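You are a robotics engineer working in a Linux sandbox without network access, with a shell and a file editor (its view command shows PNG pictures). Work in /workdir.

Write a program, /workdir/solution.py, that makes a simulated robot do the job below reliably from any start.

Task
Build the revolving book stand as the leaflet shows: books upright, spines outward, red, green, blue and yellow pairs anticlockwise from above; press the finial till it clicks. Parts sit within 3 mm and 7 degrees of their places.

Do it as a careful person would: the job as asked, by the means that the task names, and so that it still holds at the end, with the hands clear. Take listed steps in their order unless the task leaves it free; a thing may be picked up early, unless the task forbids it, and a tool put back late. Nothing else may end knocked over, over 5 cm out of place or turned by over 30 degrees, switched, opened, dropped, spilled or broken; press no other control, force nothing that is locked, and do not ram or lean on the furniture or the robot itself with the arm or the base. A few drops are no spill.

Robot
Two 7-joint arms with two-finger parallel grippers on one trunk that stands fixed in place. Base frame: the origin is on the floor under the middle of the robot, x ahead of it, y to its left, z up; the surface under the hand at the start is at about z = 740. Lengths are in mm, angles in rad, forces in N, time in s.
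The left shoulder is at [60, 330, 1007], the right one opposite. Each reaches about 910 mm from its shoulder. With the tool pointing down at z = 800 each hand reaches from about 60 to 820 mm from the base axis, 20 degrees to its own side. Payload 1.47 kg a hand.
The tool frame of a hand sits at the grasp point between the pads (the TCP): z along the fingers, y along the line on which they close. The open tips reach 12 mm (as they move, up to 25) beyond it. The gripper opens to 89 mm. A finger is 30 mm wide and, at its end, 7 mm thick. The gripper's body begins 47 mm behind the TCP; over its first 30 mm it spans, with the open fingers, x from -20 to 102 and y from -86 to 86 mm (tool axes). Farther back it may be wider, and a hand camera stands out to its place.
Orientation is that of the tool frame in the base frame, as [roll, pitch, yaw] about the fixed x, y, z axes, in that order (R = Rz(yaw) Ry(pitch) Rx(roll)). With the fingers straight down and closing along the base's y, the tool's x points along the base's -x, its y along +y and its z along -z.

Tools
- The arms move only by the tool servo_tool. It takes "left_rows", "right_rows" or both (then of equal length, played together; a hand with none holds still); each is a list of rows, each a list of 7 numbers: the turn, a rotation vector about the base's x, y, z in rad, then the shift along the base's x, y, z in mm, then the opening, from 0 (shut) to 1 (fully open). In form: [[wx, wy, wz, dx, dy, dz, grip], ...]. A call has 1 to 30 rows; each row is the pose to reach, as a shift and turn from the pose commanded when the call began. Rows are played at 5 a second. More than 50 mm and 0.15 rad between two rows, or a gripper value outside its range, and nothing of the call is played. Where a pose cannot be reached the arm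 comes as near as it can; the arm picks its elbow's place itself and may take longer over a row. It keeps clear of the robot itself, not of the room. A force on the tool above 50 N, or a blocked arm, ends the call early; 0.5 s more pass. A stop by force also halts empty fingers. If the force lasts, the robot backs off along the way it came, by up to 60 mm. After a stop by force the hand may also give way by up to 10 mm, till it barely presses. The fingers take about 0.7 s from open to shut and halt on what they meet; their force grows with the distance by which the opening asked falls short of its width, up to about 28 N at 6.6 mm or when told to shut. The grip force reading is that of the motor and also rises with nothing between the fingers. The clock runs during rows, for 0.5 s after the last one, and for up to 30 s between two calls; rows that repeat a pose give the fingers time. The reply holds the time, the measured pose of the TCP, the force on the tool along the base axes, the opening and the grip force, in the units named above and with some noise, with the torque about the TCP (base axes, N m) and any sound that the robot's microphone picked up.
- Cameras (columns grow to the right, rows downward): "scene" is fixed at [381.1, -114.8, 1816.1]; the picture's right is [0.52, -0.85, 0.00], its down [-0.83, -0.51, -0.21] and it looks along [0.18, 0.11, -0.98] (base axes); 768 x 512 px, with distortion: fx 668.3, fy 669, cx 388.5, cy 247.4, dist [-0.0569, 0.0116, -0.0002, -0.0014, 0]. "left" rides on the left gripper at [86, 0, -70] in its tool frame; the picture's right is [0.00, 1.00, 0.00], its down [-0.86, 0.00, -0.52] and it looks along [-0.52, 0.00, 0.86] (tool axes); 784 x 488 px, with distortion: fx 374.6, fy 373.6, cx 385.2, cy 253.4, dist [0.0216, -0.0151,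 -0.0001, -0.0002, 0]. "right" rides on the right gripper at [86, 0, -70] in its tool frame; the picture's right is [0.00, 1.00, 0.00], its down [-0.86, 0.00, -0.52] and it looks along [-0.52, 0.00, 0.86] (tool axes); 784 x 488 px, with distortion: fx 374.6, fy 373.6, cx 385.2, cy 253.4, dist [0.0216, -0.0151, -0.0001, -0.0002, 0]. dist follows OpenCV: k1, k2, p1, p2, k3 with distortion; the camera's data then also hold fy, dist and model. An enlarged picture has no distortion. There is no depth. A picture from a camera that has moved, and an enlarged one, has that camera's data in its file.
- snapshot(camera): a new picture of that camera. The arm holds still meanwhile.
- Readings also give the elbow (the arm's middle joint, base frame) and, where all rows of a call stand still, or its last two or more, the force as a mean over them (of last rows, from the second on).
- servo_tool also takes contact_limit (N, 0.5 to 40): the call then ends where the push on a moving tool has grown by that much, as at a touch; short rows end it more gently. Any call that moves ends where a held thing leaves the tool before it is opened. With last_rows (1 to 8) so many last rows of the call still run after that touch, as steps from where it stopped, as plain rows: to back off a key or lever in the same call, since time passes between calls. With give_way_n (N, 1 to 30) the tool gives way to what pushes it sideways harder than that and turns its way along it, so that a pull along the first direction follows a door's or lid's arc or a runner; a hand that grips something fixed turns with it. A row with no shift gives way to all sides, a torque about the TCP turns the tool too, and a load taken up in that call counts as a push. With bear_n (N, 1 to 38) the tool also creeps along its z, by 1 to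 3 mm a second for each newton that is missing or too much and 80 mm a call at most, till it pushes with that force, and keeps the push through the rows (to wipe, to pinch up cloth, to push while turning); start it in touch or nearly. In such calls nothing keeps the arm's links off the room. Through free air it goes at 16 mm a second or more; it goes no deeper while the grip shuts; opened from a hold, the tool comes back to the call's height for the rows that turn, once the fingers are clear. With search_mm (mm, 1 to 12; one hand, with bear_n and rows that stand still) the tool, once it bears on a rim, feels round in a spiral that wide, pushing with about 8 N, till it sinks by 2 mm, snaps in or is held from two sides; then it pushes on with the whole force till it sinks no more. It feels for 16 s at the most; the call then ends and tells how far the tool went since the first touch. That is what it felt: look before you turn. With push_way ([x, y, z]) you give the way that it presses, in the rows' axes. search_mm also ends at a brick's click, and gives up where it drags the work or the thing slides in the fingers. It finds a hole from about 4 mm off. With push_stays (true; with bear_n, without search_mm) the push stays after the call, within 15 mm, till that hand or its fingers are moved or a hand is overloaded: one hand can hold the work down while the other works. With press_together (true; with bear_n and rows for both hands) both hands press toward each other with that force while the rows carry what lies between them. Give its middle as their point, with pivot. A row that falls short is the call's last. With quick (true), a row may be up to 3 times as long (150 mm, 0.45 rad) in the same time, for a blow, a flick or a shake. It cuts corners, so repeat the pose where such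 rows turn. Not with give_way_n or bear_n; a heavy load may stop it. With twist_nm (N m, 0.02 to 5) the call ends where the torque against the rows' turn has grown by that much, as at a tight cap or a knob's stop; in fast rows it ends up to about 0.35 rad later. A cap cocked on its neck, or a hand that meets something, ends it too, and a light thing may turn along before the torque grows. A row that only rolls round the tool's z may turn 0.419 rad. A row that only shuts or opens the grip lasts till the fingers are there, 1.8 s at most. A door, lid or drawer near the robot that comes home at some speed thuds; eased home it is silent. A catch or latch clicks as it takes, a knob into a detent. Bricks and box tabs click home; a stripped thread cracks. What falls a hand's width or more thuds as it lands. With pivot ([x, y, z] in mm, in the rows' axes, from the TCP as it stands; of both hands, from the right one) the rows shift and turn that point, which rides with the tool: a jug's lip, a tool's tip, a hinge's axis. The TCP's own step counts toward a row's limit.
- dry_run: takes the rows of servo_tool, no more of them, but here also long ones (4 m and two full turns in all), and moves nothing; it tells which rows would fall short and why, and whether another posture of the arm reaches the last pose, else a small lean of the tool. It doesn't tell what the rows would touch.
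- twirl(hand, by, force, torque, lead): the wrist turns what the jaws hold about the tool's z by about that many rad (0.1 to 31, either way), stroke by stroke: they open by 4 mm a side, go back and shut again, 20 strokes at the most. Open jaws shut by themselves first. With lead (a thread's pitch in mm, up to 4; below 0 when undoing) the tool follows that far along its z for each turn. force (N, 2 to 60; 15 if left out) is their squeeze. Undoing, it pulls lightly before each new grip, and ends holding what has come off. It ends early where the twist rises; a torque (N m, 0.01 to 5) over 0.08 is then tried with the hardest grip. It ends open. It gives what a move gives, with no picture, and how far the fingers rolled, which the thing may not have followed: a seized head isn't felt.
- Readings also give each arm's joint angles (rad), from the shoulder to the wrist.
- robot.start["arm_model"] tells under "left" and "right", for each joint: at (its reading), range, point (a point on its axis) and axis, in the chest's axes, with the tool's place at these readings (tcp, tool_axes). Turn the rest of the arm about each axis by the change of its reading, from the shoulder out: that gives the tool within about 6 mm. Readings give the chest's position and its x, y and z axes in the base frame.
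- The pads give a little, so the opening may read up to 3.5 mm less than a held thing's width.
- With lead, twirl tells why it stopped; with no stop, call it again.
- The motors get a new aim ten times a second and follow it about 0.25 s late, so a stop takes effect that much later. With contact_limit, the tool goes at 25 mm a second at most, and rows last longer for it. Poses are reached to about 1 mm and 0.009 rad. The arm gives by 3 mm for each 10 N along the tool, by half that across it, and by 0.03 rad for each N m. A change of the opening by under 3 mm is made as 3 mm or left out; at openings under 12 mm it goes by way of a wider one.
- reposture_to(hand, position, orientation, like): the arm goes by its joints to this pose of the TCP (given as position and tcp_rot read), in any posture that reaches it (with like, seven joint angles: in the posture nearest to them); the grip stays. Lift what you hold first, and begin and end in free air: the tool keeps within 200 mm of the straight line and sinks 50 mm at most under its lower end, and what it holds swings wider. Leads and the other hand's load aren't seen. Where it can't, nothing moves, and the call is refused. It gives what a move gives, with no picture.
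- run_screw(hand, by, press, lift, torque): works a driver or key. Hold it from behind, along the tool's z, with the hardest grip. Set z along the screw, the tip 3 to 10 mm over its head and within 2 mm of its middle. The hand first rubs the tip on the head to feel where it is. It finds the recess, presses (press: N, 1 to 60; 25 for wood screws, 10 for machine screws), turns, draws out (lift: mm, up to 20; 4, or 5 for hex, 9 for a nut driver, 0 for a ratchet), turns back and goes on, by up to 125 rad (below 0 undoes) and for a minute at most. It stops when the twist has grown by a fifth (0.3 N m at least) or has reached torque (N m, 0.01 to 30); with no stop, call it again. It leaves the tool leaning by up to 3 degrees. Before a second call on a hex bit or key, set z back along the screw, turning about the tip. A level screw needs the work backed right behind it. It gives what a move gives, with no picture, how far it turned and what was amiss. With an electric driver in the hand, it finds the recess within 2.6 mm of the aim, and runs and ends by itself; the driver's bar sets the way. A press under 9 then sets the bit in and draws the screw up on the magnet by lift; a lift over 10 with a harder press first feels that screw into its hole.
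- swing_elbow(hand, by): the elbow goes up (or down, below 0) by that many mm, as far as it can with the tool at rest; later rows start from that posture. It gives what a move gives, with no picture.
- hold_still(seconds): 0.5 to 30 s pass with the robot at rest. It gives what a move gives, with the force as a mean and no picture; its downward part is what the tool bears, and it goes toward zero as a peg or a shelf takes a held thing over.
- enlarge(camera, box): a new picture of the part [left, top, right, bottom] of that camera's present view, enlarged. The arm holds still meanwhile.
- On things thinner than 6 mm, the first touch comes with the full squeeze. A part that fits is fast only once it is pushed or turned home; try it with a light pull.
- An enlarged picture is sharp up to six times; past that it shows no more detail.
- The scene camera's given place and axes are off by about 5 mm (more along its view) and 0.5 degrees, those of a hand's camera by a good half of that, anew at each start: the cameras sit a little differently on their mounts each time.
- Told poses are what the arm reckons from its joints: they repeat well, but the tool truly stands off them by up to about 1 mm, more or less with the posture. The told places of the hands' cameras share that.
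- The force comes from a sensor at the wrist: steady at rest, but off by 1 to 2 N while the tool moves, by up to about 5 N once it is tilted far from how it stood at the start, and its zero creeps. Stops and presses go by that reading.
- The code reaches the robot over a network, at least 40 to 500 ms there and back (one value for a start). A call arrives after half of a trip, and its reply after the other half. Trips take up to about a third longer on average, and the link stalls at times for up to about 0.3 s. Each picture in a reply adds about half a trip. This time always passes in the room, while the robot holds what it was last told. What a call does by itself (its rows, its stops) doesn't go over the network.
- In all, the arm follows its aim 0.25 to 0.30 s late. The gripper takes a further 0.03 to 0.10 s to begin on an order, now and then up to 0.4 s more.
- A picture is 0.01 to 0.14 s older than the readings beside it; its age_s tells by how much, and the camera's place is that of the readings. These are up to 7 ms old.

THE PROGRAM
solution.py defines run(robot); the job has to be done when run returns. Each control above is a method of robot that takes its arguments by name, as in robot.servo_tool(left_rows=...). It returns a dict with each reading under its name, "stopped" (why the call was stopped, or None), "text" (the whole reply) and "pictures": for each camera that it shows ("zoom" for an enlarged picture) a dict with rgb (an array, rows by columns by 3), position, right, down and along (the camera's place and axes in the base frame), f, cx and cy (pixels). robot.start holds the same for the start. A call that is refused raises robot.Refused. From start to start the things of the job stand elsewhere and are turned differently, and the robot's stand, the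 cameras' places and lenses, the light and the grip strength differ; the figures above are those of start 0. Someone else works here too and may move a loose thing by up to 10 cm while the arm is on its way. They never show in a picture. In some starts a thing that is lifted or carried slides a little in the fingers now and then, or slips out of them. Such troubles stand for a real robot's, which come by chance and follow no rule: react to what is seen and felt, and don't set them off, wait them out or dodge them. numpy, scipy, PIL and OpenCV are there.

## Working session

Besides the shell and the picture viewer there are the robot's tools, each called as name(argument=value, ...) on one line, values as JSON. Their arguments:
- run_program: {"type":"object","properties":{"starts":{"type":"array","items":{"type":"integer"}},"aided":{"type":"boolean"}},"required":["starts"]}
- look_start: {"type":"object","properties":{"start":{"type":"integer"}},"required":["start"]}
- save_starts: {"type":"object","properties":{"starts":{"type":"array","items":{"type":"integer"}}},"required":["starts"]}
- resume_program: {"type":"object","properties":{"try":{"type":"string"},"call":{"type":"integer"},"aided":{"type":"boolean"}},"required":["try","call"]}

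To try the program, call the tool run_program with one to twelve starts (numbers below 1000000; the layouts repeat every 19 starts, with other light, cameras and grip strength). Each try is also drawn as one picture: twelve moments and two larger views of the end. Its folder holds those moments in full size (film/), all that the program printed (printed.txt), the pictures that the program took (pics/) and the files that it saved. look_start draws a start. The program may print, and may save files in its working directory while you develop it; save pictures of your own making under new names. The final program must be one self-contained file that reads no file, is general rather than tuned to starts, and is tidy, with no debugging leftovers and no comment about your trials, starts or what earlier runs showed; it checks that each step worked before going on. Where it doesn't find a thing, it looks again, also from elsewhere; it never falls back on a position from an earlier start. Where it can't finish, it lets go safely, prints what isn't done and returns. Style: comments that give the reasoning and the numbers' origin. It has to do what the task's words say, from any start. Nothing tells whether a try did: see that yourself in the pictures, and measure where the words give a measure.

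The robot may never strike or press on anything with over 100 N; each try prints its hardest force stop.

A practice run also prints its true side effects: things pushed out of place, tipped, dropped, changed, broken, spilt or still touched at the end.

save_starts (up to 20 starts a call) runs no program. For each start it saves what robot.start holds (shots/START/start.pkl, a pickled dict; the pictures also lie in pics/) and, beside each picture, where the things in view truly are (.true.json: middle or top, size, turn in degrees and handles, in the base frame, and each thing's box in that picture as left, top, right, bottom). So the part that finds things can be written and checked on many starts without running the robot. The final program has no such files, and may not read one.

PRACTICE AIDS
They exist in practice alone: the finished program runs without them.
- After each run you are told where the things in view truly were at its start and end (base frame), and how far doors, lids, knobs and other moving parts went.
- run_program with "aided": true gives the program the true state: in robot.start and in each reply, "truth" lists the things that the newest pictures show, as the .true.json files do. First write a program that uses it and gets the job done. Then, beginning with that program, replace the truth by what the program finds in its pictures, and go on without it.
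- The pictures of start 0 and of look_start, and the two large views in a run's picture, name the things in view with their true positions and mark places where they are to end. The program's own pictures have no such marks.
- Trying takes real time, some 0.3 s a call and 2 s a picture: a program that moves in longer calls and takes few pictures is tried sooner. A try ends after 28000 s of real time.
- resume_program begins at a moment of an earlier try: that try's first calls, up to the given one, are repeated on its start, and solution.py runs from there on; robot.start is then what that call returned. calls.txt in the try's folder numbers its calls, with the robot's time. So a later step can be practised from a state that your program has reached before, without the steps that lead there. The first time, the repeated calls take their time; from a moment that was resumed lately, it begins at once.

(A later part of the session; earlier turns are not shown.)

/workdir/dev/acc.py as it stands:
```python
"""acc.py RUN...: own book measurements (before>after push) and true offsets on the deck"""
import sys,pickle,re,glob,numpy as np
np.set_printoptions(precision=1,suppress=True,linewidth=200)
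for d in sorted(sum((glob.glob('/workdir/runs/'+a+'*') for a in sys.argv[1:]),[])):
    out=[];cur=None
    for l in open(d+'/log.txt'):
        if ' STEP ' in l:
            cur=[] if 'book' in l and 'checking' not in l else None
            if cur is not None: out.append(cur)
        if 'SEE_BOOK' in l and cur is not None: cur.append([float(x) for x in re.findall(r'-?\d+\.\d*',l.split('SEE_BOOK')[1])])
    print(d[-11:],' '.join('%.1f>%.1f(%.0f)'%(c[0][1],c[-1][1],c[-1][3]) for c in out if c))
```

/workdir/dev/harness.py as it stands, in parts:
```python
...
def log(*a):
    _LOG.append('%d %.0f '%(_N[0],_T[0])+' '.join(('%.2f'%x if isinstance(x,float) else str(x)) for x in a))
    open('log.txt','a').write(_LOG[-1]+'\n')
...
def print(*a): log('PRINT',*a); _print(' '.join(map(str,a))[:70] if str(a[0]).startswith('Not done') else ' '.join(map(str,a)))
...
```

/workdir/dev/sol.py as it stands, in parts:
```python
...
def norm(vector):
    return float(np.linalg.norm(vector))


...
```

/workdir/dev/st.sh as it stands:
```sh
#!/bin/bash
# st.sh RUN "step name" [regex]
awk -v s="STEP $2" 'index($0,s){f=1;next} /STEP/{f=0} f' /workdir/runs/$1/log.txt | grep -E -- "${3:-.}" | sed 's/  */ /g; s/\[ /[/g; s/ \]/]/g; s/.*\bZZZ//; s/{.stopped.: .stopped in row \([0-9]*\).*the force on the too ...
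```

run_program(starts=[87,88,89,90,91,92,93,94,95,96,97,98])

```text
start 87: the program ran to its end; ended at 1423 s after 950 calls; force stops 0; side effects: none; picture: runs/027_start87/film.png
truly, at the start (base frame, mm): weighted foot middle [459.0, -75.0, 818.0], turned -171.0 degrees; bearing ring middle [595.0, 3.0, 744.0], turned 5.0 degrees; lower deck middle [565.0, 263.0, 795.0], turned -88.0 degrees; top deck middle [399.0, 257.0, 759.0], turned -88.0 degrees; partition middle [357.0, 108.0, 792.0], turned -88.0 degrees; turned post middle [380.0, -241.0, 799.0], turned -90.0 degrees; miniature book middle [555.0, -296.0, 783.0], turned -87.0 degrees; miniature book middle [463.0, -354.0, 783.0], turned -93.0 degrees; partition middle [399.0, 109.0, 792.0], turned -88.0 degrees; turned post middle [380.0, -297.0, 799.0], turned -90.0 degrees; miniature book middle [463.0, -238.0, 783.0], turned -94.0 degrees; miniature book middle [349.0, -480.0, 775.0], turned 75.0 degrees; partition middle [441.0, 111.0, 792.0], turned -88.0 degrees; turned post middle [380.0, -353.0, 799.0], turned -90.0 degrees; miniature book middle [463.0, -412.0, 783.0], turned -88.0 degrees; miniature book middle [555.0, -238.0, 783.0], turned -92.0 degrees
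truly, at the end (base frame, mm): weighted foot middle [459.0, -75.0, 818.0], turned -171.0 degrees; lower deck middle [459.0, -75.0, 813.0], turned -86.0 degrees; top deck middle [459.0, -75.0, 873.0], turned -86.0 degrees; partition middle [415.0, -64.0, 815.0], turned 4.0 degrees; miniature book middle [417.0, -117.0, 816.0], turned -87.0 degrees; miniature book middle [415.0, -86.0, 816.0], turned -87.0 degrees; turned post middle [390.0, -14.0, 821.0], turned 26.0 degrees; partition middle [448.0, -119.0, 815.0], turned 94.0 degrees; turned post middle [520.0, -5.0, 821.0], turned 94.0 degrees; partition middle [503.0, -86.0, 815.0], turned -176.0 degrees; turned post middle [398.0, -144.0, 821.0], turned 115.0 degrees; miniature book middle [417.0, -33.0, 816.0], turned -177.0 degrees; miniature book middle [449.0, -31.0, 816.0], turned -176.0 degrees; finial middle [459.0, -75.0, 900.0], turned 8.0 degrees; polishing cloth middle [604.0, -634.0, 767.0], its own corners [[589.0, -619.0, 741.0], [626.0, -727.0, 748.0], [628.0, -575.0, 792.0], [626.0, -516.0, 741.0]], 19% lying open; book board middle [475.0, -325.0, 749.0], turned -90.0 degrees
partition 1, attempt 1: the partition slipped out of the fingers
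partition 1, attempt 2: the partition slipped out of the fingers
post 1, attempt 1: the post slipped out of the fingers

start 88: the program ran to its end; ended at 1615 s after 981 calls; force stops 0; side effects: none; picture: runs/027_start88/film.png
truly, at the start (base frame, mm): weighted foot middle [602.0, -36.0, 818.0], turned 57.0 degrees; bearing ring middle [576.0, 130.0, 752.0], turned -56.0 degrees; lower deck middle [624.0, 293.0, 795.0], turned -92.0 degrees; top deck middle [458.0, 298.0, 759.0], turned -92.0 degrees; partition middle [406.0, 152.0, 792.0], turned -92.0 degrees; turned post middle [430.0, -191.0, 799.0], turned -90.0 degrees; miniature book middle [591.0, -260.0, 783.0], turned -75.0 degrees; miniature book middle [471.0, -303.0, 783.0], turned -168.0 degrees; partition middle [448.0, 150.0, 792.0], turned -92.0 degrees; turned post middle [430.0, -247.0, 799.0], turned -90.0 degrees; miniature book middle [478.0, -198.0, 783.0], turned 89.0 degrees; miniature book middle [369.0, -328.0, 775.0], turned 174.0 degrees; partition middle [490.0, 149.0, 792.0], turned -92.0 degrees; turned post middle [430.0, -303.0, 799.0], turned -90.0 degrees; miniature book middle [591.0, -314.0, 783.0], turned 101.0 degrees; miniature book middle [605.0, -188.0, 783.0], turned -92.0 degrees
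truly, at the end (base frame, mm): lower deck middle [521.0, -52.0, 813.0], turned -87.0 degrees; top deck middle [522.0, -52.0, 873.0], turned -87.0 degrees; miniature book middle [477.0, -61.0, 816.0], turned -87.0 degrees; miniature book middle [478.0, -93.0, 816.0], turned -87.0 degrees; turned post middle [460.0, -120.0, 821.0], turned 93.0 degrees; turned post middle [453.0, 10.0, 821.0], turned 26.0 degrees; finial middle [521.0, -52.0, 900.0], turned -148.0 degrees
partition 3, attempt 1: the partition slipped out of the fingers
blue book 1, attempt 1: the blue book slipped out of the fingers
blue book 2, attempt 1: the blue book slipped out of the fingers
the finial, attempt 1: the finial slipped out of the fingers

start 89: the program ran to its end; ended at 1400 s after 837 calls; force stops 0; side effects: none; picture: runs/027_start89/film.png
truly, at the start (base frame, mm): weighted foot middle [550.0, -133.0, 818.0], turned 36.0 degrees; bearing ring middle [652.0, 14.0, 752.0], turned 97.0 degrees; lower deck middle [668.0, 193.0, 795.0], turned -90.0 degrees; top deck middle [502.0, 193.0, 759.0], turned -90.0 degrees; partition middle [455.0, 45.0, 792.0], turned -90.0 degrees; turned post middle [477.0, -291.0, 799.0], turned -90.0 degrees; miniature book middle [652.0, -347.0, 783.0], turned -87.0 degrees; miniature book middle [745.0, -426.0, 775.0], turned -161.0 degrees; partition middle [497.0, 45.0, 792.0], turned -90.0 degrees; turned post middle [477.0, -347.0, 799.0], turned -90.0 degrees; miniature book middle [525.0, -291.0, 783.0], turned -42.0 degrees; miniature book middle [610.0, -431.0, 783.0], turned -67.0 degrees; partition middle [539.0, 45.0, 792.0], turned -90.0 degrees; turned post middle [476.0, -403.0, 799.0], turned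 -90.0 degrees; miniature book middle [522.0, -458.0, 783.0], turned 77.0 degrees; miniature book middle [652.0, -289.0, 783.0], turned -92.0 degrees
truly, at the end (base frame, mm): weighted foot middle [478.0, -117.0, 818.0], turned 34.0 degrees; bearing ring middle [477.0, -118.0, 762.0], turned 91.0 degrees; lower deck middle [478.0, -117.0, 813.0], turned -88.0 degrees; top deck middle [478.0, -118.0, 873.0], turned -88.0 degrees; turned post middle [541.0, -50.0, 821.0], turned -43.0 degrees; turned post middle [411.0, -55.0, 821.0], turned 24.0 degrees; miniature book middle [520.0, -162.0, 816.0], turned 1.0 degrees; turned post middle [415.0, -184.0, 821.0], turned 113.0 degrees; partition middle [466.0, -162.0, 815.0], turned -88.0 degrees; turned post middle [545.0, -180.0, 821.0], turned -111.0 degrees; finial middle [478.0, -117.0, 900.0], turned 86.0 degrees

start 90: the program ran to its end; ended at 1669 s after 909 calls; force stops 0; side effects: none; picture: runs/027_start90/film.png
truly, at the start (base frame, mm): weighted foot middle [475.0, -157.0, 818.0], turned 88.0 degrees; bearing ring middle [568.0, 13.0, 752.0], turned 88.0 degrees; lower deck middle [568.0, 193.0, 795.0], turned -90.0 degrees; top deck middle [402.0, 193.0, 759.0], turned -90.0 degrees; partition middle [355.0, 45.0, 792.0], turned -90.0 degrees; turned post middle [380.0, -291.0, 799.0], turned -90.0 degrees; miniature book middle [553.0, -330.0, 783.0], turned 101.0 degrees; miniature book middle [354.0, -539.0, 775.0], turned -159.0 degrees; partition middle [397.0, 45.0, 792.0], turned -90.0 degrees; turned post middle [380.0, -347.0, 799.0], turned -90.0 degrees; miniature book middle [463.0, -288.0, 783.0], turned -94.0 degrees; miniature book middle [645.0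, -452.0, 775.0], turned 7.0 degrees; partition middle [439.0, 45.0, 792.0], turned -90.0 degrees; turned post middle [380.0, -403.0, 799.0], turned -90.0 degrees; miniature book middle [502.0, -467.0, 783.0], turned -90.0 degrees; miniature book middle [555.0, -288.0, 783.0], turned -92.0 degrees
truly, at the end (base frame, mm): weighted foot middle [461.0, -130.0, 818.0], turned 86.0 degrees; lower deck middle [461.0, -130.0, 813.0], turned -88.0 degrees; top deck middle [461.0, -130.0, 873.0], turned -88.0 degrees; partition middle [417.0, -118.0, 815.0], turned 2.0 degrees; turned post middle [398.0, -197.0, 821.0], turned 91.0 degrees; miniature book middle [418.0, -171.0, 816.0], turned -88.0 degrees; miniature book middle [417.0, -139.0, 816.0], turned -88.0 degrees; turned post middle [524.0, -63.0, 821.0], turned -65.0 degrees; turned post middle [394.0, -67.0, 821.0], turned 47.0 degrees; miniature book middle [505.0, -89.0, 816.0], turned 92.0 degrees; partition middle [473.0, -86.0, 815.0], turned 92.0 degrees; miniature book middle [420.0, -87.0, 816.0], turned -178.0 degrees; miniature book middle [452.0, -86.0, 816.0], turned -178.0 degrees; finial middle [461.0, -130.0, 900.0], turned -40.0 degrees; book board middle [475.0, -375.0, 749.0], turned -90.0 degrees; polishing cloth middle [604.0, -685.0, 767.0], its own corners [[588.0, -670.0, 741.0], [626.0, -777.0, 748.0], [627.0, -625.0, 792.0], [626.0, -567.0, 741.0]], 19% lying open
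the lower deck, attempt 1: no finial is in sight
red book 1, attempt 1: the red book slipped out of the fingers
the top deck, attempt 1: the top deck slipped out of the fingers

start 91: the program ran to its end; ended at 1303 s after 777 calls; force stops 0; side effects: none; picture: runs/027_start91/film.png
truly, at the start (base frame, mm): weighted foot middle [532.0, -87.0, 818.0], turned -48.0 degrees; bearing ring middle [540.0, 116.0, 752.0], turned -92.0 degrees; lower deck middle [568.0, 263.0, 795.0], turned -92.0 degrees; top deck middle [402.0, 268.0, 759.0], turned -92.0 degrees; partition middle [350.0, 122.0, 792.0], turned -92.0 degrees; turned post middle [380.0, -241.0, 799.0], turned -90.0 degrees; miniature book middle [555.0, -296.0, 783.0], turned -87.0 degrees; miniature book middle [318.0, -340.0, 775.0], turned 165.0 degrees; partition middle [392.0, 120.0, 792.0], turned -92.0 degrees; turned post middle [380.0, -297.0, 799.0], turned -90.0 degrees; miniature book middle [463.0, -238.0, 783.0], turned -94.0 degrees; miniature book middle [652.0, -341.0, 775.0], turned -119.0 degrees; partition middle [434.0, 119.0, 792.0], turned -92.0 degrees; turned post middle [380.0, -353.0, 799.0], turned -90.0 degrees; miniature book middle [463.0, -412.0, 783.0], turned -88.0 degrees; miniature book middle [555.0, -238.0, 783.0], turned -92.0 degrees
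truly, at the end (base frame, mm): lower deck middle [519.0, -71.0, 813.0], turned -87.0 degrees; top deck middle [520.0, -71.0, 873.0], turned -87.0 degrees; turned post middle [458.0, -138.0, 821.0], turned 69.0 degrees; miniature book middle [475.0, -80.0, 816.0], turned -87.0 degrees; miniature book middle [477.0, -112.0, 816.0], turned -88.0 degrees; partition middle [476.0, -59.0, 815.0], turned 3.0 degrees; turned post middle [587.0, -133.0, 821.0], turned 24.0 degrees; miniature book middle [561.0, -113.0, 816.0], turned 3.0 degrees; miniature book middle [529.0, -115.0, 816.0], turned 3.0 degrees; turned post middle [581.0, -2.0, 821.0], turned -65.0 degrees; miniature book middle [562.0, -29.0, 816.0], turned 93.0 degrees; miniature book middle [564.0, -61.0, 816.0], turned 93.0 degrees; partition middle [564.0, -82.0, 815.0], turned 3.0 degrees; turned post middle [452.0, -9.0, 821.0], turned 48.0 degrees; finial middle [519.0, -71.0, 900.0], turned 178.0 degrees; polishing cloth middle [604.0, -634.0, 767.0], its own corners [[589.0, -619.0, 741.0], [626.0, -727.0, 748.0], [628.0, -575.0, 792.0], [626.0, -516.0, 741.0]], 19% lying open

start 92: the program ran to its end; ended at 1079 s after 776 calls; force stops 0; side effects: none; picture: runs/027_start92/film.png
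truly, at the start (base frame, mm): weighted foot middle [476.0, -55.0, 818.0], turned -173.0 degrees; bearing ring middle [598.0, 49.0, 744.0], turned -99.0 degrees; lower deck middle [569.0, 294.0, 795.0], turned -90.0 degrees; top deck middle [403.0, 294.0, 759.0], turned -90.0 degrees; partition middle [357.0, 145.0, 792.0], turned -90.0 degrees; turned post middle [380.0, -191.0, 799.0], turned -90.0 degrees; miniature book middle [555.0, -246.0, 783.0], turned -87.0 degrees; miniature book middle [435.0, -311.0, 783.0], turned 92.0 degrees; partition middle [399.0, 146.0, 792.0], turned -90.0 degrees; turned post middle [380.0, -247.0, 799.0], turned -90.0 degrees; miniature book middle [463.0, -188.0, 783.0], turned -94.0 degrees; miniature book middle [491.0, -422.0, 775.0], turned -63.0 degrees; partition middle [441.0, 146.0, 792.0], turned -90.0 degrees; turned post middle [380.0, -303.0, 799.0], turned -90.0 degrees; miniature book middle [543.0, -355.0, 783.0], turned 162.0 degrees; miniature book middle [539.0, -191.0, 783.0], turned -79.0 degrees
truly, at the end (base frame, mm): weighted foot middle [478.0, -41.0, 818.0], turned -170.0 degrees; lower deck middle [478.0, -40.0, 813.0], turned -89.0 degrees; top deck middle [478.0, -41.0, 873.0], turned -89.0 degrees; partition middle [434.0, -28.0, 815.0], turned 1.0 degrees; turned post middle [542.0, 26.0, 821.0], turned -89.0 degrees; miniature book middle [434.0, -81.0, 816.0], turned -89.0 degrees; miniature book middle [433.0, -49.0, 816.0], turned -89.0 degrees; miniature book middle [487.0, -85.0, 816.0], turned 1.0 degrees; turned post middle [412.0, 23.0, 821.0], turned 46.0 degrees; miniature book middle [522.0, 0.0, 816.0], turned 91.0 degrees; turned post middle [415.0, -106.0, 821.0], turned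 113.0 degrees; miniature book middle [469.0, 4.0, 816.0], turned -179.0 degrees; miniature book middle [436.0, 3.0, 816.0], turned -179.0 degrees; finial middle [478.0, -41.0, 900.0], turned 92.0 degrees; polishing cloth middle [604.0, -585.0, 767.0], its own corners [[588.0, -570.0, 741.0], [626.0, -677.0, 748.0], [627.0, -525.0, 792.0], [626.0, -467.0, 741.0]], 19% lying open

start 93: the program ran to its end; ended at 1170 s after 824 calls; force stops 0; side effects: none; picture: runs/027_start93/film.png
truly, at the start (base frame, mm): weighted foot middle [490.0, -96.0, 818.0], turned -80.0 degrees; bearing ring middle [579.0, 103.0, 752.0], turned 172.0 degrees; lower deck middle [568.0, 243.0, 795.0], turned -90.0 degrees; top deck middle [402.0, 243.0, 759.0], turned -90.0 degrees; partition middle [355.0, 95.0, 792.0], turned -90.0 degrees; turned post middle [380.0, -241.0, 799.0], turned -90.0 degrees; miniature book middle [555.0, -296.0, 783.0], turned -87.0 degrees; miniature book middle [351.0, -483.0, 775.0], turned 37.0 degrees; partition middle [397.0, 95.0, 792.0], turned -90.0 degrees; turned post middle [380.0, -297.0, 799.0], turned -90.0 degrees; miniature book middle [421.0, -234.0, 783.0], turned 165.0 degrees; miniature book middle [652.0, -335.0, 775.0], turned 27.0 degrees; partition middle [439.0, 95.0, 792.0], turned -90.0 degrees; turned post middle [380.0, -353.0, 799.0], turned -90.0 degrees; miniature book middle [540.0, -482.0, 775.0], turned -34.0 degrees; miniature book middle [555.0, -238.0, 783.0], turned -92.0 degrees
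truly, at the end (base frame, mm): weighted foot middle [491.0, -88.0, 818.0], turned -79.0 degrees; lower deck middle [490.0, -87.0, 813.0], turned -89.0 degrees; top deck middle [491.0, -88.0, 873.0], turned -89.0 degrees; turned post middle [426.0, -154.0, 821.0], turned 157.0 degrees; miniature book middle [445.0, -128.0, 816.0], turned -90.0 degrees; miniature book middle [445.0, -96.0, 816.0], turned -90.0 degrees; turned post middle [424.0, -23.0, 821.0], turned 46.0 degrees; finial middle [490.0, -88.0, 900.0], turned 83.0 degrees; polishing cloth middle [604.0, -634.0, 767.0], its own corners [[589.0, -619.0, 741.0], [626.0, -727.0, 748.0], [628.0, -575.0, 792.0], [626.0, -516.0, 741.0]], 19% lying open; book board middle [475.0, -325.0, 749.0], turned -90.0 degrees
the top deck, attempt 1: the top deck is not where it was seen

start 94: the program ran to its end; ended at 1473 s after 821 calls; force stops 0; side effects: none; picture: runs/027_start94/film.png
truly, at the start (base frame, mm): weighted foot middle [515.0, -93.0, 818.0], turned 106.0 degrees; bearing ring middle [526.0, 115.0, 752.0], turned 73.0 degrees; lower deck middle [568.0, 243.0, 795.0], turned -90.0 degrees; top deck middle [402.0, 243.0, 759.0], turned -90.0 degrees; partition middle [355.0, 95.0, 792.0], turned -90.0 degrees; turned post middle [380.0, -241.0, 799.0], turned -90.0 degrees; miniature book middle [543.0, -308.0, 783.0], turned -11.0 degrees; miniature book middle [558.0, -372.0, 783.0], turned -1.0 degrees; partition middle [397.0, 95.0, 792.0], turned -90.0 degrees; turned post middle [380.0, -297.0, 799.0], turned -90.0 degrees; miniature book middle [463.0, -238.0, 783.0], turned -94.0 degrees; miniature book middle [540.0, -481.0, 775.0], turned -94.0 degrees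; partition middle [439.0, 95.0, 792.0], turned -90.0 degrees; turned post middle [380.0, -353.0, 799.0], turned -90.0 degrees; miniature book middle [466.0, -481.0, 775.0], turned 119.0 degrees; miniature book middle [555.0, -238.0, 783.0], turned -92.0 degrees
truly, at the end (base frame, mm): weighted foot middle [508.0, -83.0, 818.0], turned 105.0 degrees; lower deck middle [509.0, -82.0, 813.0], turned -90.0 degrees; top deck middle [509.0, -83.0, 873.0], turned -90.0 degrees; turned post middle [574.0, -147.0, 821.0], turned 0.0 degrees; miniature book middle [463.0, -122.0, 816.0], turned -90.0 degrees; miniature book middle [465.0, -90.0, 816.0], turned -90.0 degrees; turned post middle [444.0, -147.0, 821.0], turned 90.0 degrees; miniature book middle [548.0, -128.0, 816.0], turned 0.0 degrees; turned post middle [444.0, -18.0, 821.0], turned 24.0 degrees; miniature book middle [555.0, -74.0, 816.0], turned 91.0 degrees; partition middle [465.0, -69.0, 815.0], turned 0.0 degrees; turned post middle [573.0, -17.0, 821.0], turned -67.0 degrees; miniature book middle [469.0, -37.0, 816.0], turned -180.0 degrees; miniature book middle [501.0, -38.0, 816.0], turned -180.0 degrees; finial middle [508.0, -83.0, 900.0], turned 103.0 degrees; polishing cloth middle [604.0, -634.0, 767.0], its own corners [[589.0, -619.0, 741.0], [626.0, -727.0, 748.0], [628.0, -575.0, 792.0], [626.0, -516.0, 741.0]], 19% lying open

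start 95: the program ran to its end; ended at 1290 s after 842 calls; force stops 0; side effects: none; picture: runs/027_start95/film.png
truly, at the start (base frame, mm): weighted foot middle [565.0, -20.0, 818.0], turned 164.0 degrees; bearing ring middle [703.0, 57.0, 744.0], turned -129.0 degrees; lower deck middle [668.0, 306.0, 795.0], turned -93.0 degrees; top deck middle [502.0, 314.0, 759.0], turned -93.0 degrees; partition middle [448.0, 168.0, 792.0], turned -93.0 degrees; turned post middle [480.0, -191.0, 799.0], turned -90.0 degrees; miniature book middle [655.0, -246.0, 783.0], turned -87.0 degrees; miniature book middle [753.0, -347.0, 775.0], turned -32.0 degrees; partition middle [490.0, 166.0, 792.0], turned -93.0 degrees; turned post middle [480.0, -247.0, 799.0], turned -90.0 degrees; miniature book middle [537.0, -184.0, 783.0], turned 145.0 degrees; miniature book middle [574.0, -415.0, 775.0], turned 85.0 degrees; partition middle [532.0, 164.0, 792.0], turned -93.0 degrees; turned post middle [480.0, -303.0, 799.0], turned -90.0 degrees; miniature book middle [537.0, -303.0, 783.0], turned 77.0 degrees; miniature book middle [655.0, -188.0, 783.0], turned -92.0 degrees
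truly, at the end (base frame, mm): weighted foot middle [502.0, -23.0, 818.0], turned 166.0 degrees; lower deck middle [502.0, -23.0, 813.0], turned -89.0 degrees; top deck middle [502.0, -23.0, 873.0], turned -90.0 degrees; partition middle [515.0, 21.0, 815.0], turned 91.0 degrees; turned post middle [438.0, -88.0, 821.0], turned 136.0 degrees; turned post middle [567.0, -87.0, 821.0], turned 23.0 degrees; miniature book middle [510.0, -67.0, 816.0], turned 0.0 degrees; miniature book middle [542.0, -67.0, 816.0], turned 0.0 degrees; partition middle [489.0, -67.0, 815.0], turned -90.0 degrees; turned post middle [437.0, 41.0, 821.0], turned 24.0 degrees; miniature book middle [547.0, 17.0, 816.0], turned 90.0 degrees; turned post middle [567.0, 42.0, 821.0], turned -67.0 degrees; miniature book middle [462.0, 22.0, 816.0], turned -180.0 degrees; miniature book middle [494.0, 22.0, 816.0], turned -180.0 degrees; finial middle [502.0, -23.0, 900.0], turned -153.0 degrees
the finial, attempt 1: the finial is not where it was seen

start 96: the program ran to its end; ended at 1143 s after 818 calls; force stops 0; side effects: none; picture: runs/027_start96/film.png
truly, at the start (base frame, mm): weighted foot middle [374.0, -179.0, 818.0], turned 20.0 degrees; bearing ring middle [479.0, 15.0, 752.0], turned -72.0 degrees; lower deck middle [513.0, 170.0, 795.0], turned -86.0 degrees; top deck middle [347.0, 158.0, 759.0], turned -86.0 degrees; partition middle [311.0, 7.0, 792.0], turned -86.0 degrees; turned post middle [322.0, -337.0, 799.0], turned -89.0 degrees; miniature book middle [498.0, -389.0, 783.0], turned -86.0 degrees; miniature book middle [604.0, -557.0, 775.0], turned -155.0 degrees; partition middle [353.0, 10.0, 792.0], turned -86.0 degrees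; turned post middle [323.0, -393.0, 799.0], turned -89.0 degrees; miniature book middle [370.0, -334.0, 783.0], turned 35.0 degrees; miniature book middle [285.0, -589.0, 775.0], turned -111.0 degrees; partition middle [395.0, 13.0, 792.0], turned -86.0 degrees; turned post middle [324.0, -449.0, 799.0], turned -89.0 degrees; miniature book middle [477.0, -490.0, 783.0], turned 45.0 degrees; miniature book middle [497.0, -331.0, 783.0], turned -91.0 degrees
truly, at the end (base frame, mm): weighted foot middle [376.0, -172.0, 818.0], turned 20.0 degrees; lower deck middle [376.0, -172.0, 813.0], turned -90.0 degrees; top deck middle [376.0, -172.0, 873.0], turned -90.0 degrees; partition middle [362.0, -216.0, 815.0], turned -90.0 degrees; turned post middle [311.0, -236.0, 821.0], turned 136.0 degrees; miniature book middle [332.0, -211.0, 816.0], turned -90.0 degrees; miniature book middle [332.0, -179.0, 816.0], turned -90.0 degrees; turned post middle [441.0, -107.0, 821.0], turned -66.0 degrees; miniature book middle [415.0, -217.0, 816.0], turned 0.0 degrees; miniature book middle [383.0, -217.0, 816.0], turned 0.0 degrees; turned post middle [311.0, -107.0, 821.0], turned 70.0 degrees; miniature book middle [422.0, -164.0, 816.0], turned 90.0 degrees; miniature book middle [422.0, -133.0, 816.0], turned 90.0 degrees; miniature book middle [336.0, -126.0, 816.0], turned -180.0 degrees; finial middle [376.0, -172.0, 900.0], turned 94.0 degrees; book board middle [419.0, -419.0, 749.0], turned -89.0 degrees

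start 97: the program ran to its end; ended at 1312 s after 804 calls; force stops 0; side effects: none; picture: runs/027_start97/film.png
truly, at the start (base frame, mm): weighted foot middle [488.0, -44.0, 818.0], turned 7.0 degrees; bearing ring middle [524.0, 178.0, 752.0], turned 60.0 degrees; lower deck middle [518.0, 293.0, 795.0], turned -90.0 degrees; top deck middle [352.0, 293.0, 759.0], turned -90.0 degrees; partition middle [305.0, 145.0, 792.0], turned -90.0 degrees; turned post middle [349.0, -175.0, 799.0], turned -102.0 degrees; miniature book middle [509.0, -265.0, 783.0], turned -99.0 degrees; miniature book middle [377.0, -434.0, 775.0], turned 89.0 degrees; partition middle [347.0, 145.0, 792.0], turned -90.0 degrees; turned post middle [338.0, -230.0, 799.0], turned -102.0 degrees; miniature book middle [431.0, -189.0, 783.0], turned -106.0 degrees; miniature book middle [485.0, -379.0, 783.0], turned -98.0 degrees; partition middle [389.0, 145.0, 792.0], turned -90.0 degrees; turned post middle [326.0, -285.0, 799.0], turned -102.0 degrees; miniature book middle [377.0, -311.0, 783.0], turned -44.0 degrees; miniature book middle [521.0, -208.0, 783.0], turned -104.0 degrees
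truly, at the end (base frame, mm): weighted foot middle [488.0, -44.0, 818.0], turned 7.0 degrees; bearing ring middle [488.0, -44.0, 762.0], turned 55.0 degrees; lower deck middle [488.0, -44.0, 813.0], turned -88.0 degrees; top deck middle [488.0, -44.0, 873.0], turned -88.0 degrees; partition middle [476.0, -88.0, 815.0], turned -88.0 degrees; turned post middle [555.0, -107.0, 821.0], turned -32.0 degrees; miniature book middle [443.0, -53.0, 816.0], turned -88.0 degrees; miniature book middle [444.0, -85.0, 816.0], turned -88.0 degrees; partition middle [444.0, -32.0, 815.0], turned 2.0 degrees; turned post middle [425.0, -112.0, 821.0], turned 146.0 degrees; miniature book middle [529.0, -88.0, 816.0], turned 2.0 degrees; miniature book middle [498.0, -88.0, 816.0], turned 1.0 degrees; partition middle [500.0, 0.0, 815.0], turned 92.0 degrees; miniature book middle [532.0, -3.0, 816.0], turned 92.0 degrees; miniature book middle [533.0, -34.0, 816.0], turned 92.0 degrees; partition middle [532.0, -56.0, 815.0], turned 2.0 degrees
green book 2, attempt 1: the green book slipped out of the fingers

start 98: the program ran to its end; ended at 1643 s after 867 calls; force stops 0; side effects: none; picture: runs/027_start98/film.png
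truly, at the start (base frame, mm): weighted foot middle [517.0, -57.0, 818.0], turned -95.0 degrees; bearing ring middle [605.0, 69.0, 752.0], turned 31.0 degrees; lower deck middle [621.0, 208.0, 795.0], turned -90.0 degrees; top deck middle [452.0, 243.0, 759.0], turned -90.0 degrees; partition middle [405.0, 95.0, 792.0], turned -90.0 degrees; turned post middle [430.0, -241.0, 799.0], turned -90.0 degrees; miniature book middle [574.0, -300.0, 783.0], turned 53.0 degrees; miniature book middle [484.0, -350.0, 783.0], turned -105.0 degrees; partition middle [447.0, 95.0, 792.0], turned -90.0 degrees; turned post middle [430.0, -297.0, 799.0], turned -90.0 degrees; miniature book middle [513.0, -238.0, 783.0], turned -94.0 degrees; miniature book middle [605.0, -412.0, 783.0], turned -86.0 degrees; partition middle [489.0, 95.0, 792.0], turned -90.0 degrees; turned post middle [430.0, -353.0, 799.0], turned -90.0 degrees; miniature book middle [398.0, -480.0, 775.0], turned -14.0 degrees; miniature book middle [605.0, -238.0, 783.0], turned -92.0 degrees
truly, at the end (base frame, mm): weighted foot middle [515.0, -70.0, 818.0], turned -97.0 degrees; lower deck middle [515.0, -70.0, 813.0], turned -88.0 degrees; top deck middle [515.0, -70.0, 873.0], turned -88.0 degrees; partition middle [527.0, -25.0, 815.0], turned 92.0 degrees; turned post middle [582.0, -133.0, 821.0], turned -21.0 degrees; turned post middle [452.0, -137.0, 821.0], turned 136.0 degrees; miniature book middle [557.0, -113.0, 816.0], turned 2.0 degrees; miniature book middle [524.0, -114.0, 816.0], turned 2.0 degrees; partition middle [471.0, -58.0, 815.0], turned 2.0 degrees; turned post middle [447.0, -7.0, 821.0], turned 36.0 degrees; miniature book middle [558.0, -28.0, 816.0], turned 92.0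 degrees; turned post middle [578.0, -2.0, 821.0], turned -65.0 degrees; miniature book middle [473.0, -26.0, 816.0], turned -178.0 degrees; miniature book middle [506.0, -25.0, 816.0], turned -178.0 degrees; finial middle [515.0, -70.0, 900.0], turned -151.0 degrees
green book 2, attempt 1: the green book slipped out of the fingers
the finial, attempt 1: the finial slipped out of the fingers
```

```bash
cd /workdir && python dev/acc.py 027; for r in runs/027*; do echo -n "$(basename $r) pinches $(awk '/STEP checking part/{f=1} /STEP the top/{f=0} f&&/ser 1 / && /o [4-7]\./' $r/log.txt | wc -l) snap $(grep -c snap $r/log.txt) dryfail $(grep DRY $r/log.txt | grep -c short) maxF "; python - <<E
import re,numpy as np
print(max((round(np.linalg.norm(eval(m))),l.split()[0]) for l in open('$r/log.txt') for m in re.findall(r' F (\[.*?\])',l)), [ (l.split()[0],m) for l in open('$r/log.txt') for m in re.findall(r"'heard': '(.*?)'",l) if m!='snap'])
E
done
```

```text
027_start87 -0.2>0.1(-1) 0.3>0.3(-0) 1.0>0.6(-0) 0.7>0.3(-1) -0.4>0.2(-0) -0.2>-0.3(-0) 0.1>-0.1(0) 0.2>0.0(-0)
027_start88 0.0>-0.1(-0) -0.6>-0.5(-1) -0.2>0.2(-0) 0.2>0.2(-0) 0.1>0.1(-0) 0.8>1.0(-0) -0.6>-0.8(-0) 0.1>-0.3(-0)
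027_start89 -0.6>-0.5(0) 0.6>-0.0(-0) 0.7>0.2(0) 1.0>0.8(-1) 0.3>-0.4(0) 0.5>0.2(0) -1.0>-0.5(1) -1.0>-0.5(0)
027_start90 -0.3>-0.6(0) 0.9>0.2(-0) 0.5>0.3(0) 0.1>-0.1(-1) 0.4>0.1(0) 0.2>0.1(0) 0.1>-0.2(0) -0.3>-0.2(0)
027_start91 -0.0>-0.0(-0) -0.3>0.1(-1) 0.5>-0.1(-0) -0.2>-0.1(-0) -0.3>-0.2(-0) 0.5>-0.2(-0) -0.6>-0.0(-0) -0.2>-0.1(-0)
027_start92 -0.6>-0.3(-0) 0.7>0.6(-0) 0.8>0.1(0) 0.6>0.3(-0) -0.2>0.2(-0) -0.0>-0.2(-0) -1.0>-0.2(0) 0.4>0.8(0)
027_start93 0.0>0.4(-0) 0.5>0.5(-1) 1.3>0.4(-0) 0.5>0.6(-1) -0.2>-0.2(-1) 0.2>0.1(-0) -0.3>-0.3(0) -0.2>-0.6(-1)
027_start94 -0.2>-0.4(0) -0.2>0.1(-0) 0.0>0.1(-0) 0.5>-0.1(-0) 0.5>0.2(0) 0.1>-0.2(-0) -0.9>-0.2(-0) -0.3>-0.6(-0)
027_start95 -0.8>-0.3(-0) 0.1>0.8(-1) -0.3>0.1(-1) 0.7>0.2(-0) 0.0>0.5(-0) 0.5>0.2(-0) 0.2>-0.2(0) -0.7>0.2(-0)
027_start96 -0.1>-0.0(-0) 0.1>-0.1(-0) 0.4>-0.4(0) 0.8>-0.2(0) -0.4>-0.5(0) 0.3>-0.3(0) -0.4>-0.3(0) 0.1>-0.3(0)
027_start97 -0.8>-0.2(-0) 0.2>-0.1(-0) 0.1>0.3(-0) 0.0>0.2(-0) 0.8>0.5(-0) 0.0>-0.1(-0) 0.0>-0.7(-0) -0.2>-0.3(-0)
027_start98 -0.3>-0.1(-0) 0.3>0.3(-1) 0.2>0.1(-0) 1.0>0.9(-0) 0.4>0.2(-1) 0.6>0.5(-0) -0.8>-0.3(-0) -0.5>1.0(-0)
027_start87 pinches 1 snap 1 dryfail 10 maxF (18, '945') [('148', 'thud'), ('384', 'thud')]
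027_start88 pinches 0 snap 1 dryfail 0 maxF (20, '976') [('671', 'thud')]
027_start89 pinches 2 snap 1 dryfail 0 maxF (22, '831') []
027_start90 pinches 1 snap 1 dryfail 0 maxF (18, '903') []
027_start91 pinches 0 snap 1 dryfail 0 maxF (19, '772') []
027_start92 pinches 1 snap 1 dryfail 0 maxF (14, '771') []
027_start93 pinches 2 snap 1 dryfail 0 maxF (21, '819') []
027_start94 pinches 1 snap 1 dryfail 0 maxF (27, '815') []
027_start95 pinches 0 snap 1 dryfail 2 maxF (18, '837') []
027_start96 pinches 0 snap 1 dryfail 0 maxF (27, '812') []
027_start97 pinches 0 snap 1 dryfail 0 maxF (15, '799') []
027_start98 pinches 0 snap 1 dryfail 0 maxF (15, '861') []
```

View /workdir/runs/027_start88/film.png

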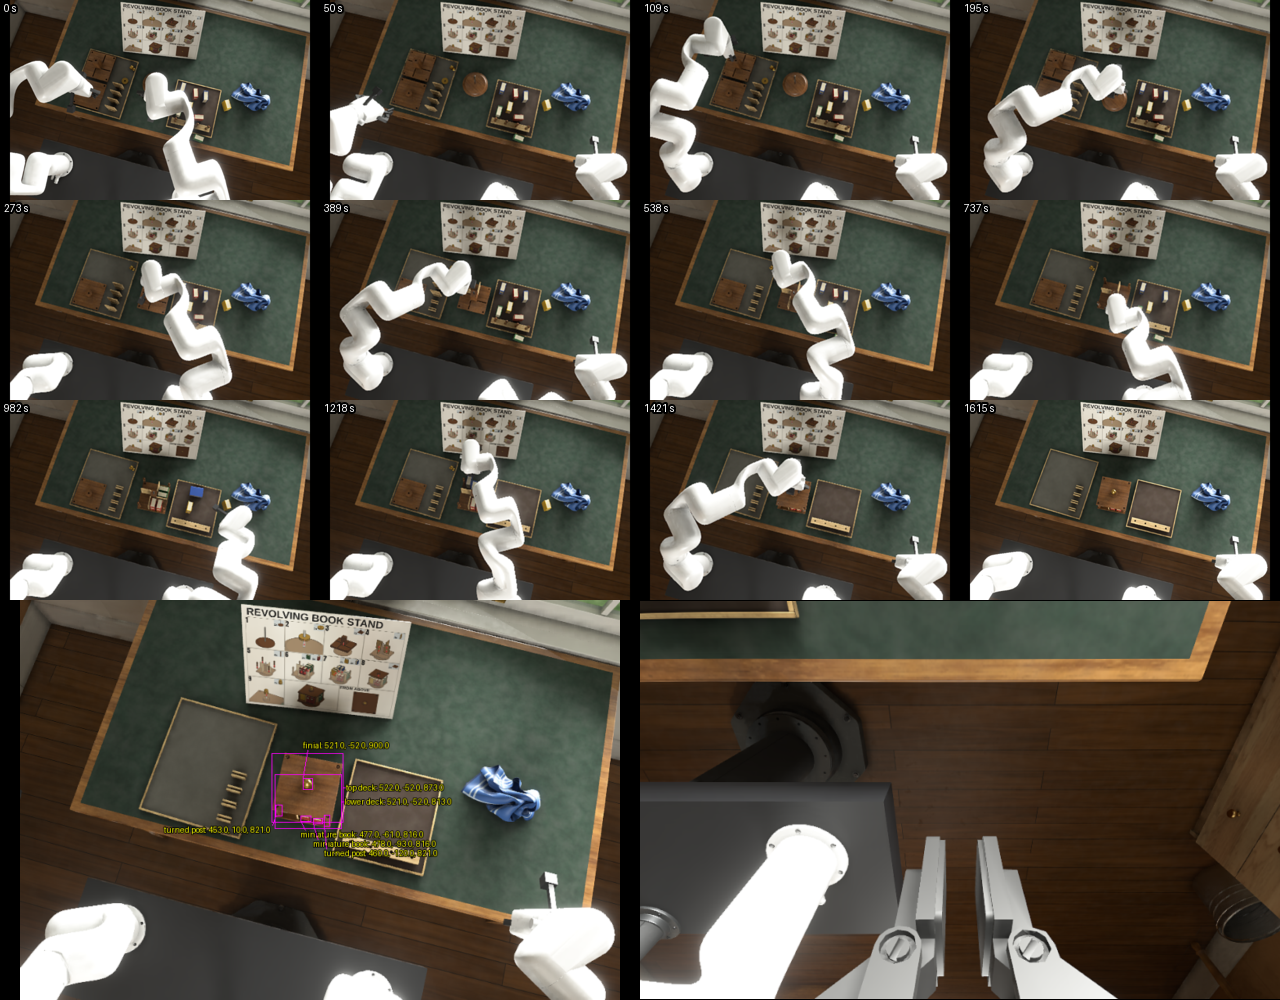

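```bash
cd /workdir && cat src/10_base.py | head -50; sed -n 1,135p src/12_shapes.py; W=200 dev/st.sh 027_start87 "post 1" 'PICK|fit#[0-9]+ post \[[0-9]+\]|DRY' | head -40
```

```text
"""Builds the revolving book stand in the leaflet's order."""
import itertools
from collections import Counter
from contextlib import suppress
from functools import partial

import cv2
import numpy as np
from scipy import ndimage
from scipy.spatial import cKDTree
from scipy.spatial.transform import Rotation

PI = np.pi
UP = np.array([0.0, 0.0, 1.0])
TABLE = 740.0
TRAY = 748.0
FULL_OPENING = 89.0
SHOULDER = {"left": np.array([60.0, 330.0, 1007.0]), "right": np.array([60.0, -330.0, 1007.0])}
CAMERA_TILT = 0.543


class Trouble(Exception):
    """A step did not work out."""


class OutOfReach(Trouble):
    """An arm stopped short in free air."""


def turn(vector):
    return Rotation.from_rotvec(np.array(vector, float)).as_matrix()


def turn_z(angle):
    c, s = np.cos(angle), np.sin(angle)
    return np.array([[c, -s, 0.0], [s, c, 0.0], [0.0, 0.0, 1.0]])


def turn_vector(matrix):
    return Rotation.from_matrix(matrix).as_rotvec()


def wrap(angle, period=2 * PI):
    return (angle + period / 2) % period - period / 2


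def norm(vector):
    return float(np.linalg.norm(vector))


# ---------------------------------------------------------------------------------------------
# Shapes. Sizes were measured in enlarged hand-camera pictures of the kit. Each part's frame
# lies in the middle of its underside with z up.
# ---------------------------------------------------------------------------------------------

FOOT_HEIGHT, SPINDLE_HEIGHT, RING_HEIGHT = 18.0, 156.0, 8.0
PLATE, STOREY, TOP_PLATE, BOSS = 15.0, 80.0, 8.0, 14.0
HOLE_AT, SLOT_AT, SLOT_DEPTH, PIN_DEPTH = 65.0, (44.0, -13.5), 9.0, 8.0
DECK_SEAT = TABLE + FOOT_HEIGHT + RING_HEIGHT
TOP_SEAT = DECK_SEAT + PLATE + STOREY
POST_TIPS = TOP_SEAT + 10
FINIAL_SEAT = TOP_SEAT + TOP_PLATE + BOSS + 1
SPINDLE_TOP = TABLE + SPINDLE_HEIGHT


def line(a, b, count):
    """Edge samples are rows of a point and the edge's direction there."""
    a, b = np.array(a, float), np.array(b, float)
    shares = (np.arange(count) + 1) / (count + 1)
    return np.c_[a + np.outer(shares, b - a), np.tile((b - a) / norm(b - a), (count, 1))]


def circle(centre, radius, count):
    a = np.arange(count) * 2 * PI / count
    return np.c_[centre + radius * np.c_[np.cos(a), np.sin(a), 0 * a], -np.sin(a), np.cos(a), 0 * a]


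def fourfold(*samples):
    rows = np.vstack(samples).reshape(-1, 3)
    return np.vstack([(rows @ turn_z(k * PI / 2).T).reshape(-1, 6) for k in range(4)])


def box_corners(box):
    return grid(*zip(*box))


def box_points(box, spacing):
    return grid(*[np.linspace(a, b, int((b - a) / spacing) + 2) for a, b in zip(*box)])


def box_edges(box, spacing):
    return np.vstack([line(a, b, max(8, int(norm(b - a) / spacing)))
                      for a, b in itertools.combinations(box_corners(box), 2) if (a != b).sum() == 1])


def behind_boxes(points, eye, boxes):
    """Which points a box hides. Boxes are shrunk by 0.3 mm so as not to hide their own edges."""
    hidden = np.zeros(len(points), bool)
    way = eye - points + 1e-9
    for low, high in boxes:
        a, b = (np.add(low, 0.3) - points) / way, (np.add(high, -0.3) - points) / way
        enter, leave = np.minimum(a, b).max(1), np.maximum(a, b).min(1)
        hidden |= (enter < leave) & (leave > 0) & (enter < 1)
    return hidden


def gaps_to(points, pose, boxes):
    """How far each point is from boxes at a pose."""
    q = pose.inverse()(points)
    return np.min([np.linalg.norm(np.maximum(np.maximum(low - q, q - high), 0), axis=1) for low, high in boxes], axis=0)


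class Shape:
    """A part's colour, its visible edges, boxes that block the view, and points that fill its bulk."""

    def __init__(self, name, colour, edges, boxes, bulk=None):
        self.name, self.colour, self.boxes = name, colour, boxes
        self.edges = np.vstack([np.zeros((0, 6)), *edges])
        self.cloud = np.vstack([box_points(box, 7) for box in bulk or boxes])
        self.middle = UP * self.cloud[:, 2].max() / 2

    @property
    def size(self):
        return np.ptp(self.cloud, axis=0)

    def outline(self, eye):
        return self.edges[~behind_boxes(self.edges[:, :3], eye, self.boxes)]


class Turned(Shape):
    """A turned part, from its profile of (z, radius); its outline depends on the viewpoint."""

    def __init__(self, name, colour, profile, rims, boxes, spacing):
        super().__init__(name, colour, [circle((0, 0, z), r, count) for z, r, count in rims], boxes)
        self.profile = np.array(profile, float)
        self.flank = np.vstack([line((r0, 0, z0), (r1, 0, z1), max(1, int((z1 - z0) / spacing)))
                                for (z0, r0), (z1, r1) in zip(profile, profile[1:]) if z1 - z0 > 1])
        self.cloud = np.vstack([circle((0, 0, z), r, 4 * int(r / 4 + 2))[:, :3]
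                                for a, b in zip(self.profile, self.profile[1:])
                                for z, r in np.linspace(a, b, int(norm(b - a) / 7) + 2)])

    def outline(self, eye):
        r, _, z, dr, _, dz = self.flank.T
        grazing = (r + dr / dz * (eye[2] - z)) / (np.hypot(eye[0], eye[1]) + 1e-9)
        samples = [self.edges]
        for side in (1, -1):
            a = np.arctan2(eye[1], eye[0]) + side * np.arccos(np.clip(grazing, -1, 1))
            c, s = np.cos(a), np.sin(a)
            samples.append(np.c_[r * c, r * s, z, dr * c, dr * s, dz][abs(grazing) < 1])
        samples = np.vstack(samples)
        way = eye - samples[:, :3]
        way /= np.linalg.norm(way, axis=1, keepdims=True)
        ray = samples[:, None, :3] + np.geomspace(0.7, 150, 40)[:, None] * way[:, None]
        bulk = np.interp(ray[..., 2], *self.profile.T, left=0, right=0)
        return samples[~(np.hypot(ray[..., 0], ray[..., 1]) < bulk - 0.1).any(1)]


FOOT = Turned("foot", "wood", [(0, 70), (7.5, 70), (18, 55.5), (18.01, 4), (151, 4), (156, 2)],
              [(7.5, 70, 80), (156, 2, 16)],
              [((-x, -y, 0), (x, y, 13)) for x, y in ((69, 17), (61, 37), (50, 50), (37, 61), (17, 69))]
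              + [((-4, -4, 13), (4, 4, 156))], 4)
RING = Turned("bearing ring", "brass", [(0, 18), (8, 18)], [(0, 18, 40), (8, 18, 60), (8, 4.4, 30)],
              [((-16, -16, 0), (16, 16, 8))], 3)
LOWER_DECK = Shape("lower deck", "wood", [
    fourfold(line((75, -75, 15), (75, 75, 15), 24), line((75, -75, 0), (75, 75, 0), 8),
             circle((HOLE_AT, HOLE_AT, 15), 4.25, 16),
             line((18, -10.75, 15), (70, -10.75, 15), 10), line((18, -16.25, 15), (70, -16.25, 15), 10),
             line((15.5, -15.5, 95), (15.5, 15.5, 95), 8)),
    circle((0, 0, 95), 4.55, 24)],
    [((-75, -75, 0), (75, 75, 15)), ((-15.5, -15.5, 15), (15.5, 15.5, 95))])
TOP_DECK = Shape("top deck", "wood", [
    fourfold(line((75, -75, 8), (75, 75, 8), 24), line((75, -75, 0), (75, 75, 0), 8),
             circle((HOLE_AT, HOLE_AT, 8), 4.75, 20)),
    circle((0, 0, 22), 18, 30), circle((0, 0, 22), 4.4, 24)],
    [((-75, -75, 0), (75, 75, 8)), ((-13, -13, 8), (13, 13, 22))])
PARTITION_BOX = ((-25.85, -2.5, 0.1), (25.85, 2.5, 88.9))
PARTITION = Shape("partition", "pale", [box_edges(PARTITION_BOX, 5)], [PARTITION_BOX])
POST = Turned("post", "wood",
              [(0, 2), (4, 3.9), (8, 3.9), (8.01, 6.7), (17, 6.7), (19, 4.8), (22, 6.3), (26, 4.6), (42, 6.2),
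               (54, 6.2), (70, 4.7), (75, 6.3), (79, 4.8), (81, 6.7), (89, 6.7), (89.01, 3.9), (94, 3.9),
               (98.2, 2.2)],
              [(8.01, 6.7, 30), (89, 6.7, 36), (98.2, 2.2, 16)], [((-6.5, -6.5, 0), (6.5, 6.5, 98))], 2.5)
FINIAL = Turned("finial", "brass", [(0, 11), (13, 11), (15.5, 5.8), (21, 9.7), (24, 9.9), (31, 4)],
                [(0, 11, 40), (0, 4.2, 20), (13, 11, 40), (31, 4, 12)], [((-10, -10, 0), (10, 10, 31))], 1.2)
FINIAL_DROOP = 0.11    # on its side it tips by this angle onto its bulb
371 623 fit#285 post [88] s=0.85 [379.77 -240.23 754.88] yaw 0.00 lean [-0.02 0.63] step [-0.35 2.31 2.79] [-1.13 -0.33 -0.]
374 626 fit#286 post [89] s=0.80 [380.57 -240.45 754.67] yaw 0.00 lean [0.47 0.6] step [1.23 -0.24 -0.21] [0.03 0.49 -0.]
374 626 PICK post [379.03 -242.16 750.03] yaw 0.00 lean [0.47 0.6] up [-0.01 -0.01 1.] bottom 750.00 grasp [379.81 -241.16 844.96] yaw -135.00 lean [-0.47 -0.6] w 13.00 room 15.00 cost 0.00 set 0.00
378 631 fit#287 post [90] s=0.70 [379.53 -241.31 750.12] yaw 0.09 lean [0.46 -0.11] step [0.24 0.16 0.13] [0.55 -0.26 -0.]
394 662 fit#304 post [95] s=0.84 [377.95 -354.27 756.67] yaw -0.00 lean [-0.67 0.18] step [-2.65 -0.48 4.35] [-0.38 -0.79 -0.]
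397 665 fit#305 post [96] s=0.80 [378.41 -354.72 755.41] yaw 0.00 lean [-0.73 -0.24] step [0.39 -0.8 -1.27] [0.42 -0.06 0.]
397 665 PICK post [380.72 -353.32 750.03] yaw 0.00 lean [-0.73 -0.24] up [0.01 0. 1.] bottom 750.00 grasp [379.52 -353.72 844.96] yaw 45.00 lean [0.73 0.24] w 13.00 room 15.00 cost 0.00 set 0.00
403 674 fit#306 post [97] s=0.74 [380. -353.57 750.3] yaw -0.12 lean [0.01 -0.16] step [0.35 0.11 0.34] [-0.07 0.72 0.]
411 687 fit#307 post [98] s=0.72 [523.57 -11.53 883.25] yaw -179.69 lean [0.07 0.23] step [-0. 0.04 0.02] [-0. -0.03 0.]
411 687 fit#308 post [98] s=0.68 [523.34 -11.25 883.21] yaw -179.70 lean [0.21 0.04] step [0.04 0.02 -0.02] [-0.2 -0.17 0.]
411 687 fit#309 post [98] s=0.16 [523.75 -11.61 873.78] yaw -179.70 lean [-0.15 -0.06] step [0.08 0.55 0.84] [-0.12 0.02 0.]
411 687 fit#310 post [98] s=0.68 [523.42 -11.65 882.89] yaw -179.69 lean [0.01 0.15] step [0.22 0.27 0.84] [-0.06 0. 0.]
411 687 fit#311 post [98] s=0.24 [523.9 -11.21 868.31] yaw -179.70 lean [-0.19 -0.03] step [-0.04 0.13 0.07] [-0.01 -0.03 0.]
411 687 fit#312 post [98] s=0.64 [523.61 -11.49 883.25] yaw -179.69 lean [0.05 0.19] step [-0.01 0.03 0.] [-0.04 0.02 0.]
414 689 fit#314 post [100] s=0.84 [530.63 -4.88 798.94] yaw -179.69 lean [0.06 0.12] step [0.01 -0.02 -0.03] [-0.03 -0.03 -0.]
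414 689 fit#315 post [100] s=0.80 [530.36 -4.74 798.81] yaw -179.69 lean [0.16 -0.04] step [0.14 0.06 -0.17] [-0.2 -0.13 0.]
414 689 fit#316 post [100] s=0.40 [530.63 -4.1 783.06] yaw -179.69 lean [-0.36 -0.75] step [0.5 0.44 1.41] [-0.6 0.09 0.]
414 689 fit#317 post [100] s=0.84 [530.47 -4.95 798.59] yaw -179.69 lean [0. 0.02] step [0.25 0.2 0.79] [-0.11 0.01 0.]
414 689 fit#318 post [100] s=0.40 [530.94 -3.84 784.07] yaw -179.69 lean [-0.21 -0.52] step [0. -0.13 0.07] [-0.41 -0.02 -0.]
414 689 fit#319 post [100] s=0.65 [530.57 -4.75 798.94] yaw -179.69 lean [0.11 0.02] step [-0.01 0.01 0.] [-0.1 -0.05 -0.]
422 698 fit#321 post [102] s=0.66 [524.24 -11.02 772.8] yaw -179.55 lean [0. 0.27] step [-0.32 0.13 0.09] [0.11 0.05 -0.]
```

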